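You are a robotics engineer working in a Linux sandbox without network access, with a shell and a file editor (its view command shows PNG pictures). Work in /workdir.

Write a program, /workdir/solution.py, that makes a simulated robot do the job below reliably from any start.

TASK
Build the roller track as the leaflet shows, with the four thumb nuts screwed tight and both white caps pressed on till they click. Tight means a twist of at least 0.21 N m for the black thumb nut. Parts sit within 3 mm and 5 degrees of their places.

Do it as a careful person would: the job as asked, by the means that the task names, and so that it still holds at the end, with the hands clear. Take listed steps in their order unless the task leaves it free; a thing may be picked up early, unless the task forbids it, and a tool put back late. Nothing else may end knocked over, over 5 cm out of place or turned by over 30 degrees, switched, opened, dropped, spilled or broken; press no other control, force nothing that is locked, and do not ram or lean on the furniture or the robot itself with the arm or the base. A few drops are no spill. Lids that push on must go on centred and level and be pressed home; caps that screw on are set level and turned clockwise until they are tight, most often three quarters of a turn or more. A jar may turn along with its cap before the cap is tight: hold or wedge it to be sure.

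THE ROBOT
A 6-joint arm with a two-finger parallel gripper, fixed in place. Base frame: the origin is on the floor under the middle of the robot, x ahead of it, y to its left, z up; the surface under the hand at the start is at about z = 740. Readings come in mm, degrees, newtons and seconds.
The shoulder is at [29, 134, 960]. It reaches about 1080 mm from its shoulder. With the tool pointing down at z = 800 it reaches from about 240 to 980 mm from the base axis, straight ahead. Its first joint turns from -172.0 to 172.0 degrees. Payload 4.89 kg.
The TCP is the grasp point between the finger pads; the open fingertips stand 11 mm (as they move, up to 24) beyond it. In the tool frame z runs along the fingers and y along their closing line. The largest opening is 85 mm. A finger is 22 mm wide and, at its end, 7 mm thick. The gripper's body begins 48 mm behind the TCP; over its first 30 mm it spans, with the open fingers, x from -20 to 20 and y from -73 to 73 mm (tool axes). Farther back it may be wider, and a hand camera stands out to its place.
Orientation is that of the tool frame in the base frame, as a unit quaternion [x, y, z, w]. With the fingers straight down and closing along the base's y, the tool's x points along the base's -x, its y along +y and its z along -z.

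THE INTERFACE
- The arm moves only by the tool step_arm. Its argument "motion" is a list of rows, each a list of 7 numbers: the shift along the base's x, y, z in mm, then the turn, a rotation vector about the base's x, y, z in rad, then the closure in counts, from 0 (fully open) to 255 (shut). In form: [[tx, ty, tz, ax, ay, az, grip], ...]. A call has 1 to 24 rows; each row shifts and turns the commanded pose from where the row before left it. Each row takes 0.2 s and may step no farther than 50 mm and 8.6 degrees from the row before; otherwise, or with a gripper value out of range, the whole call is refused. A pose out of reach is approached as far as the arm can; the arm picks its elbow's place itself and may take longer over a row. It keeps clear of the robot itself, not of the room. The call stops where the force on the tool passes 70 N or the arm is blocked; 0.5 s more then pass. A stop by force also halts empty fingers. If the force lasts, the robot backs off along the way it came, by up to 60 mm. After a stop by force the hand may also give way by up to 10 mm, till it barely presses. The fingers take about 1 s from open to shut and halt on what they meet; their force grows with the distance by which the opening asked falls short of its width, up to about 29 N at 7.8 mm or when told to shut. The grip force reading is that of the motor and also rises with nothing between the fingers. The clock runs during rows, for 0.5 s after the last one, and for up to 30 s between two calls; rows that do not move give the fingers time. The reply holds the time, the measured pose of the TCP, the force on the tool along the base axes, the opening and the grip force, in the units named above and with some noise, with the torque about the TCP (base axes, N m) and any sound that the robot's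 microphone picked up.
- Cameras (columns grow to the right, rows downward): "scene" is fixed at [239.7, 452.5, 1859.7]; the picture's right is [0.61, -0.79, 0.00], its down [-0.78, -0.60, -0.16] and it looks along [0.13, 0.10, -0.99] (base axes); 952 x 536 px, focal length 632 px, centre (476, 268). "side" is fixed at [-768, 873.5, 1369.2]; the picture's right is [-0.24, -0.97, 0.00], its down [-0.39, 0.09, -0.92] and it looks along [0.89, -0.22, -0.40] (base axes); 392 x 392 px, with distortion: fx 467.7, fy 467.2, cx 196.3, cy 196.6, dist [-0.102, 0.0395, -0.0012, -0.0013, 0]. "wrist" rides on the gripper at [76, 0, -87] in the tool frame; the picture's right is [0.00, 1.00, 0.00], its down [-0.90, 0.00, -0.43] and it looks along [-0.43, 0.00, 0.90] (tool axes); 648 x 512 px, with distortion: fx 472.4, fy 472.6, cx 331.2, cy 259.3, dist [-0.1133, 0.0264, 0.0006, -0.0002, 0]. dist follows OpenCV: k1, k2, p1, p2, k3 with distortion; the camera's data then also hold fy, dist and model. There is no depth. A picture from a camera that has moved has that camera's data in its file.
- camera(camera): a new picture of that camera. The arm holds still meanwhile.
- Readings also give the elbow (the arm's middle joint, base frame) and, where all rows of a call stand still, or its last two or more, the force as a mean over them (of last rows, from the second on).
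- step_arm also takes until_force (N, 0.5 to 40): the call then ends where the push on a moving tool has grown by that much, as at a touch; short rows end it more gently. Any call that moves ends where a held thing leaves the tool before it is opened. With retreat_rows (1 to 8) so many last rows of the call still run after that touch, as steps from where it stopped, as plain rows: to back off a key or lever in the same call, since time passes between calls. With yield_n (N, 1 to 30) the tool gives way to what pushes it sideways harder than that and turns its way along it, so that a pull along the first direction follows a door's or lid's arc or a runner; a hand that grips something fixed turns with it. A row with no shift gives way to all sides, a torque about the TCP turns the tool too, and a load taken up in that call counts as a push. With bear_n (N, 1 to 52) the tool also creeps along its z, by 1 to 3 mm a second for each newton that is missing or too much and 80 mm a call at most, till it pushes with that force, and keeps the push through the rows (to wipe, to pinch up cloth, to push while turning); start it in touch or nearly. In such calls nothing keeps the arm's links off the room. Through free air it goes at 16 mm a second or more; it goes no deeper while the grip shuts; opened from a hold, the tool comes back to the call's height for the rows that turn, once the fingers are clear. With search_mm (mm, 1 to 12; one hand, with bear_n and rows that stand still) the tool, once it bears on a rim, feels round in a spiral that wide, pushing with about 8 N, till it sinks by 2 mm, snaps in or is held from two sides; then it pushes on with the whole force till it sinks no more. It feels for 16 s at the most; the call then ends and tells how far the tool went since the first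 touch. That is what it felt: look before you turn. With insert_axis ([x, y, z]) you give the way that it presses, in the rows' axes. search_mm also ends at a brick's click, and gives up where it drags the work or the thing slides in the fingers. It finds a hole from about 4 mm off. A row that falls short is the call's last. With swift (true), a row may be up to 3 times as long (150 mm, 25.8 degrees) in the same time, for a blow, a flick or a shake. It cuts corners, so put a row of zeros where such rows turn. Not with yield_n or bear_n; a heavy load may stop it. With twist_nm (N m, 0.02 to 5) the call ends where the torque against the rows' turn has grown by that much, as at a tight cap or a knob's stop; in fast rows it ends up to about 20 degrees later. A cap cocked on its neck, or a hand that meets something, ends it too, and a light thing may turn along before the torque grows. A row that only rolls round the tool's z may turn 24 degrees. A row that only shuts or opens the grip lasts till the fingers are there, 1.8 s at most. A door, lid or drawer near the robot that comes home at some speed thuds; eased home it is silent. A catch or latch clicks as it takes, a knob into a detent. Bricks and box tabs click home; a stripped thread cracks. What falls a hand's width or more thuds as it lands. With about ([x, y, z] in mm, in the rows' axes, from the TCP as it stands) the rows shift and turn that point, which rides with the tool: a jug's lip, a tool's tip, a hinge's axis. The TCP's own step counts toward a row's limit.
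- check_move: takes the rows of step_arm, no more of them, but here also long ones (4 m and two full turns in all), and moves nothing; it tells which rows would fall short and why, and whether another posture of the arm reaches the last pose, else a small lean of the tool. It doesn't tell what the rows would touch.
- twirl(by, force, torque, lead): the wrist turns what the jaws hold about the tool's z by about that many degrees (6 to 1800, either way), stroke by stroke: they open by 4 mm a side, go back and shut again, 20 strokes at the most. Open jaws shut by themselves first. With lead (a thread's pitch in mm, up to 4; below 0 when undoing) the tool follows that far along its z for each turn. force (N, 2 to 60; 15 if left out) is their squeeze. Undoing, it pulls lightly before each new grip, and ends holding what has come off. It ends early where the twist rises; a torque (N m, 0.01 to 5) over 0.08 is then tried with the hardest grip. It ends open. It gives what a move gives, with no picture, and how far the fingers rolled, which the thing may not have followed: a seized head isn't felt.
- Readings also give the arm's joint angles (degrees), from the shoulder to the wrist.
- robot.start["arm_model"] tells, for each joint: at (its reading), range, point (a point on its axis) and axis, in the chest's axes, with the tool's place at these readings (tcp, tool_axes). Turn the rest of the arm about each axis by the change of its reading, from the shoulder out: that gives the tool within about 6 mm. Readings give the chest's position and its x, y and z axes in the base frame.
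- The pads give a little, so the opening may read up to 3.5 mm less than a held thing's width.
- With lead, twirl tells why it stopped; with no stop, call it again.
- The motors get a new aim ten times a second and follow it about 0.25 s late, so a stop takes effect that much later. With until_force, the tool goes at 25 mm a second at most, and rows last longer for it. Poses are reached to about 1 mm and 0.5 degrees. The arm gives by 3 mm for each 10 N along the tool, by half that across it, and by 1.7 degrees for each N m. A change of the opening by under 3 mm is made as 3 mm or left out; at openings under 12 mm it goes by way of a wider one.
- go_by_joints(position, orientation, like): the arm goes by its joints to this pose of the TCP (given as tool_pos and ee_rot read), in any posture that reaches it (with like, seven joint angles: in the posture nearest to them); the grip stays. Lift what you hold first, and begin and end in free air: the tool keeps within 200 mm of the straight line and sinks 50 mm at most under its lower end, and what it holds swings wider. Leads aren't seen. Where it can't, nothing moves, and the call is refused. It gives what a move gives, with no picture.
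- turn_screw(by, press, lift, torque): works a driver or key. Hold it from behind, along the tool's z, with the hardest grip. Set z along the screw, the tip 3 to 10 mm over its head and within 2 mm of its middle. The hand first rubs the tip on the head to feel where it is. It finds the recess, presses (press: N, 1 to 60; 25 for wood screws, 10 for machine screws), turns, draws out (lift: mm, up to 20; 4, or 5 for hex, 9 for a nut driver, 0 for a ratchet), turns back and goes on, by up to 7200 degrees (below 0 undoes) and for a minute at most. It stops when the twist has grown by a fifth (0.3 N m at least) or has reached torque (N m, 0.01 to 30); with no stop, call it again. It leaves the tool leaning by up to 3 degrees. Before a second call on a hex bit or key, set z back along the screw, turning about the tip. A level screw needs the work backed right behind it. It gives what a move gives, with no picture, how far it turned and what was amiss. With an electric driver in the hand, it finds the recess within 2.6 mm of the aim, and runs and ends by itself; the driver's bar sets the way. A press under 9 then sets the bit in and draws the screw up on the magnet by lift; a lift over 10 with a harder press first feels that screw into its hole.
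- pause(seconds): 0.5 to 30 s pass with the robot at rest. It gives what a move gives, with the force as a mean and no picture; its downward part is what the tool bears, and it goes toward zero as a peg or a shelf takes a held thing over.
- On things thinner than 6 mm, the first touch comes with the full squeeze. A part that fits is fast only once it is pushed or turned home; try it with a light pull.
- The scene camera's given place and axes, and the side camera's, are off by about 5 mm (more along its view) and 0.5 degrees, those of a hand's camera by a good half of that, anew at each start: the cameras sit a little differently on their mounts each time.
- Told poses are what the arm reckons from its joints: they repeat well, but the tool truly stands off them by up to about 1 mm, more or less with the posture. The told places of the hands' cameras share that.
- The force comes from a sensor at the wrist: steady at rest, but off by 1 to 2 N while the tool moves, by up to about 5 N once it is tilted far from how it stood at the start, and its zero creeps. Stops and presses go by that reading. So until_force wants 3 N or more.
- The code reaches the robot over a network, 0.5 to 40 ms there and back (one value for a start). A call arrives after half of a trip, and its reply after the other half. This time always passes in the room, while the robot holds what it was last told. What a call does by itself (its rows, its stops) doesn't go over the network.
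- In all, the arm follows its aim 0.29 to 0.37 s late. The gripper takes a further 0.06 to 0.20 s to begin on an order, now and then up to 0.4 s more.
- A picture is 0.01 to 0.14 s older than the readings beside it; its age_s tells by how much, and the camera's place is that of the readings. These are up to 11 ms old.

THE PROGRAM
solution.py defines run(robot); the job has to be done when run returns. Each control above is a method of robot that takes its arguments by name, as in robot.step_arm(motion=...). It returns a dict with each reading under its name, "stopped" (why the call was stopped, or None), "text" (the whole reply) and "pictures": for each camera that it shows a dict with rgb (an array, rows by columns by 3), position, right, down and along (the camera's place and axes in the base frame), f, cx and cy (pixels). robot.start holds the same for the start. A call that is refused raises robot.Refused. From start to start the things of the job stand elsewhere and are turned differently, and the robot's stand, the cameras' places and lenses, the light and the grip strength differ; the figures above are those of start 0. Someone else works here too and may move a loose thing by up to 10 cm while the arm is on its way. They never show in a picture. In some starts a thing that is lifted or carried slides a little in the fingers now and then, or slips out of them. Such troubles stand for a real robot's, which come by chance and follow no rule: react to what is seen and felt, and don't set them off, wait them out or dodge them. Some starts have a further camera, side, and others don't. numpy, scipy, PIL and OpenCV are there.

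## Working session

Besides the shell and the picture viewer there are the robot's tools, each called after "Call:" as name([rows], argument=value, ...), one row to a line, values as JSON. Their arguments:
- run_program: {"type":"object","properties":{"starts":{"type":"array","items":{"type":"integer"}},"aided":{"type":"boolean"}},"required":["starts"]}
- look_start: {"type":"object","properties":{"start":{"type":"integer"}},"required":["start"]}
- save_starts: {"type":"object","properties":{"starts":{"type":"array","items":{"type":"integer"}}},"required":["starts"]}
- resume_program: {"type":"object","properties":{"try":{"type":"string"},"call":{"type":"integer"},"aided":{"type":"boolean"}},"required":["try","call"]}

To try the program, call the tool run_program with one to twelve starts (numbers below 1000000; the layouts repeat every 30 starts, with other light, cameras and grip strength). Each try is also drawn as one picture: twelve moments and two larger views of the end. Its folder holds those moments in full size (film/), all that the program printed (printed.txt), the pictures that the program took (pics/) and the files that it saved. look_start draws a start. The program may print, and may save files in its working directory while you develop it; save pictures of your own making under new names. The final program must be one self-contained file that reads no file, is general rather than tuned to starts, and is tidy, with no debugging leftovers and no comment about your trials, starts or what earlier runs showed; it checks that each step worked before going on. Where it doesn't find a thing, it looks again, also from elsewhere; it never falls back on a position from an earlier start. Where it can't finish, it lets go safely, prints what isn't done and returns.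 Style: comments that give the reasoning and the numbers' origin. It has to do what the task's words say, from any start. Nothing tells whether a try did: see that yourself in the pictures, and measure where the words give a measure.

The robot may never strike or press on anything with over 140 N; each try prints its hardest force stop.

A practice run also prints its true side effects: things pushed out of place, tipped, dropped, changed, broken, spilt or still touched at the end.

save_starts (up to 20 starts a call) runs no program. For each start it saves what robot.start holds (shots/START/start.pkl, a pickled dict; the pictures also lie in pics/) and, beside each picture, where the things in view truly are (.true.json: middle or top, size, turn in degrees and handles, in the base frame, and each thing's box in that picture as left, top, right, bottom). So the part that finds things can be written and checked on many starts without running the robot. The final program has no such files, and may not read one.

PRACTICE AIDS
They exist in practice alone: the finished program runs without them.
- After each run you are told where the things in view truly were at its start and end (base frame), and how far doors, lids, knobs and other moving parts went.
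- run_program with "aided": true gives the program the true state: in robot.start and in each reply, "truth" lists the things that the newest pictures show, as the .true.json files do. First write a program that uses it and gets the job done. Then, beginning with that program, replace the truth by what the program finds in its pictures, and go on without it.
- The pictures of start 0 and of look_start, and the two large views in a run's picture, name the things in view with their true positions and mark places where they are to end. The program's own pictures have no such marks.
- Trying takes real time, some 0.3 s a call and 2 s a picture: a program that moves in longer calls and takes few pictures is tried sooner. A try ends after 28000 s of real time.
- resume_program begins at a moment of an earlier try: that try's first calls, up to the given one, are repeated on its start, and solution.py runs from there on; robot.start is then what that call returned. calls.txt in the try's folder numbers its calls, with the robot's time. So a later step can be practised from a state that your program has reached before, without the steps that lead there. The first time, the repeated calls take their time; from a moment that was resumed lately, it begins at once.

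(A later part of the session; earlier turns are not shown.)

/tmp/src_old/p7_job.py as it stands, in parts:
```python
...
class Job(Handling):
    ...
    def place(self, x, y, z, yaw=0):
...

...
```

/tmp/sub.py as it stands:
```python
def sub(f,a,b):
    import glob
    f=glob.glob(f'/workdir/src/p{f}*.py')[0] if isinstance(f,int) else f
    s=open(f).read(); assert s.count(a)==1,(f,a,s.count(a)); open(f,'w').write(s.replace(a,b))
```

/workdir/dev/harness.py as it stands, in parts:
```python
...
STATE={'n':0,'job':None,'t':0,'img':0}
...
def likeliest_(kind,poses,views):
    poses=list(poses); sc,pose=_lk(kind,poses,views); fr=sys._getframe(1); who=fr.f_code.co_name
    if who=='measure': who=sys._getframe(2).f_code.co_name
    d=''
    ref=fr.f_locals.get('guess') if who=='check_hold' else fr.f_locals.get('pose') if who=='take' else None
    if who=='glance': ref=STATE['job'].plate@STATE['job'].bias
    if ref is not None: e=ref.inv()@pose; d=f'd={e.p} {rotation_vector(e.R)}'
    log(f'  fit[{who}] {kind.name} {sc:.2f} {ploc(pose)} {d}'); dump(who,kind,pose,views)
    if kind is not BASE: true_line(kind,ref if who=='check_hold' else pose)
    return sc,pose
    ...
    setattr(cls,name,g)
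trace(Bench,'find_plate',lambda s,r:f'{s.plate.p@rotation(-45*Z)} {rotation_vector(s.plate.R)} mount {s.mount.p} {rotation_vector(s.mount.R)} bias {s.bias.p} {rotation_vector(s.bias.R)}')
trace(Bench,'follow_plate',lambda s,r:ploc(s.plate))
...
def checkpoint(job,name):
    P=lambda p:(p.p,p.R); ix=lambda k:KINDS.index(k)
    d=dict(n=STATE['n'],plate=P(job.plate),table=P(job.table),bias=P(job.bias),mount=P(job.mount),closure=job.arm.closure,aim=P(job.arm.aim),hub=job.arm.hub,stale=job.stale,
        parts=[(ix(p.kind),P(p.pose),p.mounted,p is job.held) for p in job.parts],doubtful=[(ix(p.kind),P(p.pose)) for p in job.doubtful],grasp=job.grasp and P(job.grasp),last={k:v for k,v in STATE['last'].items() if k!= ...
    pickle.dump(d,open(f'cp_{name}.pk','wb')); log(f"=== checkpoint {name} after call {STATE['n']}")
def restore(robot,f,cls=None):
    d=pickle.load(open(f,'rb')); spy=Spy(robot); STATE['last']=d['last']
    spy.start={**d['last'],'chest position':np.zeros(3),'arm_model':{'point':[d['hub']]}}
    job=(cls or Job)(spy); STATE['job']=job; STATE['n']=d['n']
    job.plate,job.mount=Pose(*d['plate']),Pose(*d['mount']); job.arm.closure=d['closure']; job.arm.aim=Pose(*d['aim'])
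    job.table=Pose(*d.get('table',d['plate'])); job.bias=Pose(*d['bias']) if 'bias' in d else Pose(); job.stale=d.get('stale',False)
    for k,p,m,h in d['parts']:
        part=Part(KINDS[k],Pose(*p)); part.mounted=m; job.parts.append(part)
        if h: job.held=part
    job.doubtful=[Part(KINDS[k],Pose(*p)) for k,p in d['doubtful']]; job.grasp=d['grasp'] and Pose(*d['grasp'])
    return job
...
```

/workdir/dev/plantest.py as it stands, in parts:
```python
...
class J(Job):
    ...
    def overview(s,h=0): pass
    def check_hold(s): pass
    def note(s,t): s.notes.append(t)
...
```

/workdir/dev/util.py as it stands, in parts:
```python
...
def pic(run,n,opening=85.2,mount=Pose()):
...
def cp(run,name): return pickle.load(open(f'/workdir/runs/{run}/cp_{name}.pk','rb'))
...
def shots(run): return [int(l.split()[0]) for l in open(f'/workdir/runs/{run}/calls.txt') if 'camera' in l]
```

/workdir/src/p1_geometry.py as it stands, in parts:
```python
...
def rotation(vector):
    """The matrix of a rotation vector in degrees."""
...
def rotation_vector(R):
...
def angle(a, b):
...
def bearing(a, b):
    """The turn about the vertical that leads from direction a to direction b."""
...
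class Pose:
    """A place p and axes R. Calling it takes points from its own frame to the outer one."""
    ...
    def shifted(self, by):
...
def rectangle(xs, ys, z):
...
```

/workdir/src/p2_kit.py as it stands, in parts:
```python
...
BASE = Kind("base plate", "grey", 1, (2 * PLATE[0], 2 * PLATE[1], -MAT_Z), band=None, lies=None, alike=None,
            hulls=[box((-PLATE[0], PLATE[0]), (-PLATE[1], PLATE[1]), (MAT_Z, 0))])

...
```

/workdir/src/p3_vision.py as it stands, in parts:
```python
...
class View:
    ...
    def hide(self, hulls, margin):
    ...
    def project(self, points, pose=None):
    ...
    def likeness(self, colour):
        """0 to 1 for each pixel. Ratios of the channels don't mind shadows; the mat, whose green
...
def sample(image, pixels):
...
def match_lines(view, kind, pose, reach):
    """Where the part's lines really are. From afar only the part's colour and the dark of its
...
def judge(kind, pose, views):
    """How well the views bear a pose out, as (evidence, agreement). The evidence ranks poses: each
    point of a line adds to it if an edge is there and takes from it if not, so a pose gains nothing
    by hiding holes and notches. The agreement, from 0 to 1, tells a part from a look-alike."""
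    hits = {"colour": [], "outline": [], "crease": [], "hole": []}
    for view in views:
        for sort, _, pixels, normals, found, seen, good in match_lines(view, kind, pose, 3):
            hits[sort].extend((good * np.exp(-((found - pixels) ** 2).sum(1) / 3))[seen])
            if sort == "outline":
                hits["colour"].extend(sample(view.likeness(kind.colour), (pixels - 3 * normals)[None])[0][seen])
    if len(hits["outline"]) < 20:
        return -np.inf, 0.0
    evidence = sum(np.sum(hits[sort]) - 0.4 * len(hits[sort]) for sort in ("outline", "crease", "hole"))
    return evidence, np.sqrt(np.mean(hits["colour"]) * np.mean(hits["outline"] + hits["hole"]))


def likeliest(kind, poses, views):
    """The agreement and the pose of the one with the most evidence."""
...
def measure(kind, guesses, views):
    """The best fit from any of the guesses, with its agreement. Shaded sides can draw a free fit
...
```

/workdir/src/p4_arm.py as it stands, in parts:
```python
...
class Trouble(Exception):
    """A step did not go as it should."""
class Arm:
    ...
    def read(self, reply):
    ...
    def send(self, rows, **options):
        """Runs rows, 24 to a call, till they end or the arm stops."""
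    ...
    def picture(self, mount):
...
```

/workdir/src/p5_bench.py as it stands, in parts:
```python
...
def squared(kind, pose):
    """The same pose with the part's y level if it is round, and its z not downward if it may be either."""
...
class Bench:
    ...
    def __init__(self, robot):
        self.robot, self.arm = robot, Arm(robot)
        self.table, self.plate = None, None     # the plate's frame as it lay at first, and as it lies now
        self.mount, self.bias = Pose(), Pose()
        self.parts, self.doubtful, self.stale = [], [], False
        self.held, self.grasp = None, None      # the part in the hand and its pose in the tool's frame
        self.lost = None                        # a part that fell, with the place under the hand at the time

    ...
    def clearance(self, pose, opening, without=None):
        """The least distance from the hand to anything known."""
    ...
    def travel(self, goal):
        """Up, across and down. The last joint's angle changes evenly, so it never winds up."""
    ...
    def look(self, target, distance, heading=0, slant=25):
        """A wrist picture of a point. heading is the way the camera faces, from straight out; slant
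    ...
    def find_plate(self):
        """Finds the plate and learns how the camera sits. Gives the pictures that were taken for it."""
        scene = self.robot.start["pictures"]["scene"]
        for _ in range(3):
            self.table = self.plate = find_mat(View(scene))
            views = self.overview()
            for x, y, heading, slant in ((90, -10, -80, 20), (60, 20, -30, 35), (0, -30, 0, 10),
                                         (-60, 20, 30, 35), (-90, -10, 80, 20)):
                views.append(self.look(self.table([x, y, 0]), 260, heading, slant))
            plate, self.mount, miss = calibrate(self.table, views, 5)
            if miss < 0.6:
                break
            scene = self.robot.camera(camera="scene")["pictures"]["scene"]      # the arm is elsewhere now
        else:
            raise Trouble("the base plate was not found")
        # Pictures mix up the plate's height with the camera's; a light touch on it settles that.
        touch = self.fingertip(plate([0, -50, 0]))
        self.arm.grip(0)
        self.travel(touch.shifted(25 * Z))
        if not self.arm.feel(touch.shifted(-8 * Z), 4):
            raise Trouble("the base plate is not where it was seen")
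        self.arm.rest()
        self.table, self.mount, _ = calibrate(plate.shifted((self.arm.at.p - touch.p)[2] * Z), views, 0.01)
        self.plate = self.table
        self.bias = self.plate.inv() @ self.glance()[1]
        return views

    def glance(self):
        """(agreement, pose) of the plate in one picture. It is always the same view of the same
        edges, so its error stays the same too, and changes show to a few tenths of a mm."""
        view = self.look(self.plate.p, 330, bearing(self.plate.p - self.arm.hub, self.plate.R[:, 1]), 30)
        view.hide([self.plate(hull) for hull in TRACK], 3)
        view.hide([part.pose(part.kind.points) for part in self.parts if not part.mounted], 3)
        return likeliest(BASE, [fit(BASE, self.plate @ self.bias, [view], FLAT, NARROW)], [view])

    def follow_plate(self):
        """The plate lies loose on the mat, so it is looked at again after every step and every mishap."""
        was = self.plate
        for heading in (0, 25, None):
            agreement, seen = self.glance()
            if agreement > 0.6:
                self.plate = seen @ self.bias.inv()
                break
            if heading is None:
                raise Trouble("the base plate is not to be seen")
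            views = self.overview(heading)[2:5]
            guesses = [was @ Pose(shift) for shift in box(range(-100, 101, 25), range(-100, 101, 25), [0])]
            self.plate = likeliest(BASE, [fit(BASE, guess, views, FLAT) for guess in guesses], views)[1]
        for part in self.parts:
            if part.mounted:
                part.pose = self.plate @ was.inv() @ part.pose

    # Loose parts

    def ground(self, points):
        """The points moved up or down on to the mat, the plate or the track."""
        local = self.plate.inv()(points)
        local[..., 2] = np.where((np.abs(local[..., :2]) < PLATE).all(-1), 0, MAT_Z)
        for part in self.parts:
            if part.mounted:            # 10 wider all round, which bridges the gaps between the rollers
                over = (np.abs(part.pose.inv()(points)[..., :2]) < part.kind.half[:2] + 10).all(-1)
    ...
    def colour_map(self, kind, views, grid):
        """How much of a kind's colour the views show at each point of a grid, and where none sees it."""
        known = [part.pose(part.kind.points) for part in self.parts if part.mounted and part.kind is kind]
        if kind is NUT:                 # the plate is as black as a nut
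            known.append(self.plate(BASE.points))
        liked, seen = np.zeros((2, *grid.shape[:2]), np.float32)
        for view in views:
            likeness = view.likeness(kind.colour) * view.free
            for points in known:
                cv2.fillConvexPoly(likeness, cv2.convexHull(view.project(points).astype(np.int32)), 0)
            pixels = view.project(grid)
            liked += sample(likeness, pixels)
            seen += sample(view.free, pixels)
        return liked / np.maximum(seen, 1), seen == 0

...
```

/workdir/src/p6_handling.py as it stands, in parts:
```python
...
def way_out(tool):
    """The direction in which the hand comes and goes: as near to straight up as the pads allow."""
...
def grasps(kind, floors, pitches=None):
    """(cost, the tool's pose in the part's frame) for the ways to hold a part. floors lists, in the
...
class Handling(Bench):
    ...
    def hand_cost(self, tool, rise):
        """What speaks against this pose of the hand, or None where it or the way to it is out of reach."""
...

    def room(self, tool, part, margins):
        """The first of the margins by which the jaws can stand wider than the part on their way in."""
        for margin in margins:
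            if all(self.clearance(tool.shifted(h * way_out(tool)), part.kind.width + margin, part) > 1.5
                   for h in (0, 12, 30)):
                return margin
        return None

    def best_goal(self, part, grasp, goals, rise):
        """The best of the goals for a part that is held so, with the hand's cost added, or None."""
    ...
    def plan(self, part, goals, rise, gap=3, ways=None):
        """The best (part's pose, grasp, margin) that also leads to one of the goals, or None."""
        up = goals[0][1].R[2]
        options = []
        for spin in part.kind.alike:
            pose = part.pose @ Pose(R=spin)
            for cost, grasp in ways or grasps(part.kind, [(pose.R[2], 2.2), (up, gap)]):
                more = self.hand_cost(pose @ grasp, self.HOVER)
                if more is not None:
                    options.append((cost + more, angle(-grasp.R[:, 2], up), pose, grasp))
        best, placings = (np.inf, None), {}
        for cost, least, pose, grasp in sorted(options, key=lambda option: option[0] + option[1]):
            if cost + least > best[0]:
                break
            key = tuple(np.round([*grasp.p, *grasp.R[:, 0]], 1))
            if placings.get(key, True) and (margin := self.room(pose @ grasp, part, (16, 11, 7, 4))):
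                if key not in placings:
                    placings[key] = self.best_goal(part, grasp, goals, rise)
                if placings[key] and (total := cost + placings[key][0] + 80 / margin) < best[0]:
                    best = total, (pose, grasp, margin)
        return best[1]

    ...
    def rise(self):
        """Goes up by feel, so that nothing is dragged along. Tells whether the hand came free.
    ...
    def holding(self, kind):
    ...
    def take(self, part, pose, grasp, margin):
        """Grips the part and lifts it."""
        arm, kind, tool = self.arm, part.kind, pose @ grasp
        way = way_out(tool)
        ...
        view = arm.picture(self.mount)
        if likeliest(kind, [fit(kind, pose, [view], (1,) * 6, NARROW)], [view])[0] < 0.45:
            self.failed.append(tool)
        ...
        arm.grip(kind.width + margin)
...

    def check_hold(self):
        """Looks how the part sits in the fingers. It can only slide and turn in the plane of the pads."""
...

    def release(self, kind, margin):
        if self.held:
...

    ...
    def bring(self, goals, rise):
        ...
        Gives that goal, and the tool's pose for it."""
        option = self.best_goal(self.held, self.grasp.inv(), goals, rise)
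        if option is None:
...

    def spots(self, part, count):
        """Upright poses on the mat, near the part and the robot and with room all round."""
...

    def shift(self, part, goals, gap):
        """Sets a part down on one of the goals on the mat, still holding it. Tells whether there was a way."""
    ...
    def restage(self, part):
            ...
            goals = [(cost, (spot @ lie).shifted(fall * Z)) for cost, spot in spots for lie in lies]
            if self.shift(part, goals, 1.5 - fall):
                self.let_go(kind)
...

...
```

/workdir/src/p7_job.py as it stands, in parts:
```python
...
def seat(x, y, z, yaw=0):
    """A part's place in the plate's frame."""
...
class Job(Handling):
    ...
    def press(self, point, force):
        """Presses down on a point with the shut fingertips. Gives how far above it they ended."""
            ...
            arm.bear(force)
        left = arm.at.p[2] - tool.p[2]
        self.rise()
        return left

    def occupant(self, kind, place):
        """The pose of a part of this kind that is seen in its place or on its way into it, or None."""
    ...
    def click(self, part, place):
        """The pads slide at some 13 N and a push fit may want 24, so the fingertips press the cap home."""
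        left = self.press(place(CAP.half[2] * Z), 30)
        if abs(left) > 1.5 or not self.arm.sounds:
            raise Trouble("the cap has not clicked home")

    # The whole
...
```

```bash
cd /tmp; python - <<'EOF'
from sub import sub
# plate: top face only
sub(2,'''hulls=[box((-PLATE[0], PLATE[0]), (-PLATE[1], PLATE[1]), (MAT_Z, 0))])''','''hulls=[rectangle((-PLATE[0], PLATE[0]), (-PLATE[1], PLATE[1]), 0)])       # its top, whose edges are sharp''')
sub(5,"        self.mount, self.bias = Pose(), Pose()\n","        self.mount = Pose()\n")
sub(5,"        self.bias = self.plate.inv() @ self.glance()[1]\n","")
s=open('/workdir/src/p5_bench.py').read()
a=s.index('    def glance(self):'); b=s.index('    # Loose parts')
s=s[:a]+'''    def glance(self):
        """(agreement, pose) of the plate in one picture, from edges that no mounted part can hide."""
        view = self.look(self.plate.p, 330, bearing(self.plate.p - self.arm.hub, self.plate.R[:, 1]), 30)
        view.hide([self.plate(hull) for hull in TRACK], 3)
        view.hide([part.pose(part.kind.points) for part in self.parts if not part.mounted], 3)
        return likeliest(BASE, [fit(BASE, self.plate, [view], FLAT, reaches) for reaches in (NARROW, WIDE)], [view])

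    def follow_plate(self):
        """The plate lies loose on the mat, so it is looked at again after every step and every mishap.
        One picture is good to 0.6 mm; only a greater change is taken over, and then checked by another."""
        was, headings = self.plate, [0, 25]
        for _ in range(6):
            agreement, seen = self.glance()
            if agreement > 0.65:
                if np.linalg.norm(seen(BASE.points) - self.plate(BASE.points), axis=1).max() < 1.2:
                    break
                self.plate = seen
            elif headings:
                views = self.overview(headings.pop(0))[1:5]
                guesses = [was @ Pose(shift) for shift in box(range(-100, 101, 25), range(-100, 101, 25), [0])]
                self.plate = likeliest(BASE, [fit(BASE, guess, views, FLAT) for guess in guesses], views)[1]
        else:
            self.plate = was
            raise Trouble("the base plate is not to be seen")
        for part in self.parts:
            if part.mounted:
                part.pose = self.plate @ was.inv() @ part.pose

'''+s[b:]
open('/workdir/src/p5_bench.py','w').write(s)
sub(5,"known.append(self.plate(BASE.points))","known.append(self.plate(np.vstack([BASE.points, BASE.points + MAT_Z * Z])))")
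# roller colour
sub(3,'''        for sort, _, pixels, normals, found, seen, good in match_lines(view, kind, pose, 3):''','''        for sort, points, pixels, normals, found, seen, good in match_lines(view, kind, pose, 3):''')
sub(3,'''                hits["colour"].extend(sample(view.likeness(kind.colour), (pixels - 3 * normals)[None])[0][seen])
''','''                # A roller's flanks mirror what is round it, so its colour is taken nearer to its middle.
                inside = view.project(pose(points * (0.9, 0.3, 0.3))) if kind is ROLLER else pixels - 3 * normals
                hits["colour"].extend(sample(view.likeness(kind.colour), inside[None])[0][seen])
''')
# press
sub(7,'''        left = arm.at.p[2] - tool.p[2]
        self.rise()
        return left
''','''        left = arm.at.p[2] - tool.p[2]
        arm.send([np.r_[10 * Z, 0, 0, 0]] * 3 + [np.zeros(6)] * 2)      # pressing, the aim lies up to 20 under the tool
        arm.aim = arm.at
        return left
''')
sub(7,'''        left = self.press(place(CAP.half[2] * Z), 30)
        if abs(left) > 1.5 or not self.arm.sounds:
            raise Trouble("the cap has not clicked home")
''','''        for force in (30, 40):
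            left = self.press(place(CAP.half[2] * Z), force)
            if self.arm.sounds:
                break
        if abs(left) > 2:
            raise Trouble("the cap is not down on the end stop")
''')
# skewed grips, laxer room when already held, slides
sub(6,'''    def room(self, tool, part, margins):
        """The first of the margins by which the jaws can stand wider than the part on their way in."""
        for margin in margins:
            if all(self.clearance(tool.shifted(h * way_out(tool)), part.kind.width + margin, part) > 1.5
''','''    def room(self, tool, part, margins):
        """The first of the margins by which the jaws can stand wider than the part on their way in.
        Once it is held there is less choice, and the fingers feel their way."""
        least = -3 if self.held else 1.5
        for margin in margins:
            if all(self.clearance(tool.shifted(h * way_out(tool)), part.kind.width + margin, part) > least
''')
sub(6,'''        options = []
        for spin in part.kind.alike:
            pose = part.pose @ Pose(R=spin)
            for cost, grasp in ways or grasps(part.kind, [(pose.R[2], 2.2), (up, gap)]):
                more = self.hand_cost(pose @ grasp, self.HOVER)
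                if more is not None:
                    options.append((cost + more, angle(-grasp.R[:, 2], up), pose, grasp))
        best, placings = (np.inf, None), {}
        for cost, least, pose, grasp in sorted(options, key=lambda option: option[0] + option[1]):
''','''        kind, options = part.kind, []
        # A hand that must lean across a block can take it askew, with wider jaws: the pads tip it square.
        for spin, skew in itertools.product(kind.alike, (0, 7, -7, 14, -14, 21, -21) if kind.axis is None else (0,)):
            pose = part.pose @ Pose(R=spin @ rotation(X * skew))
            margins = [m for m in (16, 11, 7, 4) if m >= 4 + 2 * np.ptp(kind.band) * np.sin(np.radians(abs(skew)))]
            for cost, grasp in ways or grasps(kind, [(pose.R[2], 2.2), (up, gap)]):
                more = self.hand_cost(pose @ grasp, self.HOVER)
                if more is not None:
                    options.append((cost + more + 4 * abs(skew), angle(-grasp.R[:, 2], up), pose, grasp, margins or [16]))
        best, placings = (np.inf, None), {}
        for cost, least, pose, grasp, margins in sorted(options, key=lambda option: option[0] + option[1]):
''')
sub(6,"self.room(pose @ grasp, part, (16, 11, 7, 4))","self.room(pose @ grasp, part, margins)")
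sub(6,'''        if likeliest(kind, [fit(kind, pose, [view], (1,) * 6, NARROW)], [view])[0] < 0.45:''','''        there = squared(kind, pose) if kind.axis is X else part.pose
        if likeliest(kind, [fit(kind, there, [view], (1,) * 6, NARROW)], [view])[0] < 0.45:''')
sub(6,"self.shift(part, goals, 1.5 - fall)","self.shift(part, goals, 2.2 - fall)")
s=open('/workdir/src/p6_handling.py').read()
a=s.index('    def check_hold(self):'); b=s.index('    def release(')
s=s[:a]+'''    def has_slid(self):
        """Looks how the part sits in the fingers, and notes a change. It can only slide and turn in the
        plane of the pads. One picture shows that to 0.5 mm; for the shiny roller and the small cap, to 2."""
        kind, view = self.held.kind, self.arm.picture(self.mount)
        spread = (0.01 if kind is BAR else 8, 0.3, 8, 0.2, 10, 0.1)     # a bar shows no mark along its length
        guess = view.tool @ self.grasp
        agreement, pose = likeliest(kind, [fit(kind, guess, [view], spread, r) for r in (NARROW, WIDE)], [view])
        if agreement < 0.3 or not self.holding(kind):
            raise Trouble(f"the {kind.name} is not in the fingers as it should be")
        slid = np.linalg.norm(pose(kind.corners) - guess(kind.corners), axis=1).max()
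        if slid > {ROLLER: 6, CAP: 3}.get(kind, 1.8):
            self.grasp = view.tool.inv() @ pose
            return True
        return False

'''+s[b:]
a=s.index('        option = self.best_goal(self.held, self.grasp.inv(), goals, rise)'); b=s.index('    def spots(')
s=s[:a]+'''        for _ in range(3):
            option = self.best_goal(self.held, self.grasp.inv(), goals, rise)
            if option is None:
                raise Trouble(f"the {self.held.kind.name} can't be brought to its place as it is held")
            goal = option[1]
            self.travel((goal @ self.grasp.inv()).shifted(rise * Z))
            if not self.has_slid():
                break
        return goal, goal @ self.grasp.inv()

'''+s[b:]
open('/workdir/src/p6_handling.py','w').write(s)
sub('/workdir/dev/harness.py',"STATE['job'].plate@STATE['job'].bias","STATE['job'].plate")
sub('/workdir/dev/harness.py'," bias {s.bias.p} {rotation_vector(s.bias.R)}","")
sub('/workdir/dev/harness.py',"bias=P(job.bias),","")
sub('/workdir/dev/harness.py',"job.bias=Pose(*d['bias']) if 'bias' in d else Pose(); ","")
sub('/workdir/dev/harness.py',"fr.f_locals.get('pose') if who=='take'","fr.f_locals.get('there') if who=='take'")
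s=open('/workdir/dev/harness.py').read().replace("'check_hold'","'has_slid'"); open('/workdir/dev/harness.py','w').write(s)
sub('/workdir/dev/plantest.py',"def check_hold(s): pass","def has_slid(s): return False")
EOF
cat > t.py <<'EOF'
import sys; sys.path.insert(0,'/workdir/dev')
from util import *
run='022_start3'; d=cp(run,'survey'); T=Pose(*d['plate']); M=Pose(*d['mount'])
sh=shots(run); print(sh[30:60])
for ns,x in (((150,152),-67.5),((150,152),-22.5),((150,152),22.5),((122,124),-67.5),((122,124),-112.5)):
    vs=[pic(run,n,85,M) for n in ns]; place=T@seat(x,0,16,90)
    a,p=measure(ROLLER,[place.shifted(h*Z) for h in (0,7)],vs); print(ns,x,a,T.inv()(p.p))
import re
for run in ('022_start3','022_start6','022_start9'):
  d=cp(run,'survey'); T=Pose(*d['plate']); M=Pose(*d['mount'])
  for f in sorted(glob.glob(f'/workdir/runs/{run}/fits/*glance*'))[::2]:
    v=pic(run,int(os.path.basename(f)[:4]),85,M); v.hide([T(h) for h in TRACK],3)
    a,p=likeliest(BASE,[fit(BASE,T,[v],FLAT,r) for r in (NARROW,WIDE)],[v]); q=T.inv()@p; print(run,round(a,2),q.p,rotation_vector(q.R)[2].round(2),end=' | ')
  print()
EOF
python t.py
```

```text
[100, 102, 104, 112, 122, 124, 126, 128, 130, 132, 140, 150, 152, 156, 158, 160, 162, 164, 166, 168, 170, 172, 174, 176, 178, 180, 182, 184, 192, 201]
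(150, 152) -67.5 0.703241886085173 [-65.82   1.47  17.36]
(150, 152) -22.5 0.17768063526518077 [-26.11   0.85  25.13]
(150, 152) 22.5 0.20686188191726124 [22.85  2.78 12.56]
(122, 124) -67.5 0.13961479956349054 [-68.46   1.86  17.82]
(122, 124) -112.5 0.7200099343127246 [-113.41   -2.     15.71]
022_start3 0.96 [ 0.07 -0.89  0.  ] 0.01 | 022_start3 0.93 [-0.19 -0.93  0.  ] -0.03 | 022_start3 0.93 [-0.11 -0.93  0.  ] -0.02 | 022_start3 0.92 [-0.14 -0.95  0.  ] -0.03 | 022_start3 0.89 [-0.27 -1.    0.  ] -0.03 | 022_start3 0.91 [-0.25 -0.78  0.  ] -0.03 | 022_start3 0.91 [-0.27 -0.94  0.  ] -0.05 | 022_start3 0.93 [-0.09 -1.12  0.  ] -0.25 | 022_start3 0.9 [ 0.28 -1.04  0.  ] -0.27 | 022_start3 0.94 [-0.14 -1.13  0.  ] -0.3 | 
022_start6 0.95 [-0.46 -0.49  0.  ] -0.01 | 022_start6 0.95 [-0.1 -0.5  0. ] -0.02 | 022_start6 0.95 [-0.4 -0.4  0. ] -0.03 | 022_start6 0.96 [-0.63 -0.51  0.  ] -0.0 | 022_start6 0.93 [-0.49 -0.13  0.  ] 0.0 | 
022_start9 0.95 [-0.29 -0.36  0.  ] -0.05 | 022_start9 0.96 [-0.59 -0.11  0.  ] -0.02 | 022_start9 0.96 [ 0.07 -0.3   0.  ] -0.02 | 022_start9 0.95 [-0.24 -0.36  0.  ] 0.0 | 
```

```bash
cd /tmp; python - <<'EOF'
from sub import sub
sub(5,"        self.mount = Pose()\n","        self.mount, self.bias = Pose(), Pose()  # the errors of the camera's told place and of a glance\n")
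sub(5,"        self.plate = self.table\n        return views","        self.plate = self.table\n        self.bias = self.glance()[1].inv() @ self.plate\n        return views")
sub(5,'''        """(agreement, pose) of the plate in one picture, from edges that no mounted part can hide."""''','''        """(agreement, pose) of the plate in one picture. It is always the same view of edges that no
        mounted part can hide, so its error of about 1 mm stays the same too, and is taken out."""''')
sub(5,'''        return likeliest(BASE, [fit(BASE, self.plate, [view], FLAT, reaches) for reaches in (NARROW, WIDE)], [view])
''','''        agreement, pose = likeliest(BASE, [fit(BASE, self.plate, [view], FLAT, r) for r in (NARROW, WIDE)], [view])
        return agreement, pose @ self.bias
''')
sub(5,"One picture is good to 0.6 mm; only a greater change is taken over, and then checked by another.","Glances differ by up to 0.7 mm; only a greater change is taken over, and then checked by another.")
sub(5,"axis=1).max() < 1.2:","axis=1).max() < 1:")
sub('/workdir/dev/harness.py',"table=P(job.table),","table=P(job.table),bias=P(job.bias),")
sub('/workdir/dev/harness.py',"job.stale=d.get","job.bias=Pose(*d['bias']) if 'bias' in d else Pose(); job.stale=d.get")
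EOF
export OMP_NUM_THREADS=1; python /workdir/dev/plantest.py -c 9 6 7 3 | cut -c1-260
```

```text
9 thumb nut 3 [11.1s] take@[ -17. -235.    0.] t40 p40 m16 a11 ->[ -80. -175.   -6.] t40 lean0 take@[ -80. -175.   -8.] t25 p25 m16 a7 ->[140.  85.  48.] t25 lean0 worst(np.float64(4.4), array([146.,  80.,  69.])) far809
9 thumb nut 4 [8.2s] take@[   9. -235.  -12.] t34 p15 m16 a4 ->[ -35. -175.   -6.] t15 lean0 take@[ -35. -175.   -8.] t25 p25 m16 a7 ->[-140.   85.   48.] t25 lean0 worst(np.float64(3.5), array([-133.,   82.,   69.])) far809
6 roller 6 [0.8s] take@[305. 117.  -1.] t22 p0 m4 a0 ->[113.   0.  16.] t0 lean0 worst(np.float64(4.0), array([113.,   0.,  36.])) far809
6 near guide bar [1.0s] take@[-449.  -17.  -19.] t21 p20 m4 a-54 ->[ -0. -85.  57.] t20 lean0 worst(np.float64(29.2), array([-54., -85.,  84.])) far807
7 far guide bar [1.0s] take@[-330.  -49.   -6.] t2 p0 m4 a45 ->[ 0. 85. 57.] t0 lean0 worst(np.float64(21.4), array([112.,   0.,  96.])) far810
7 thumb nut 4 [6.7s] take@[-138. -234.  -12.] t30 p25 m16 a7 ->[-110. -175.   -6.] t25 lean0 take@[-110. -175.   -8.] t15 p15 m16 a4 ->[-140.   85.   48.] t15 lean0 worst(np.float64(5.5), array([-136.,   84.,   69.])) far808
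7 near cap [9.7s] take@[367.  27.   9.] t14 p45 m16 a14 ->[ 145. -175.   -6.] t45 lean0 take@[ 145. -175.   -8.] t0 p0 m16 a0 ->[140. -28.  54.] t0 lean0 worst(np.float64(3.0), array([140., -28.,  73.])) far810
3 near guide bar [2.0s] TOPPLE take@[-467.   -9.  -18.] t1 p0 m16 a0 ->[-350.  -55.   -2.] t45 lean45 take@[-350.  -55.   -6.] t0 p0 m16 a0 ->[  0. -85.  57.] t0 lean0 worst(np.float64(23.2), array([-143.,   56.,   96.])) far810
3 thumb nut 4 [10.3s] take@[ 136. -245.    0.] t24 p60 m16 a-16 ->[ 100. -175.   -6.] t60 lean0 take@[ 100. -175.   -8.] t0 p0 m16 a0 ->[-140.   85.   48.] t0 lean0 worst(np.float64(4.0), array([-140.,   85.,   68.])) far773
```

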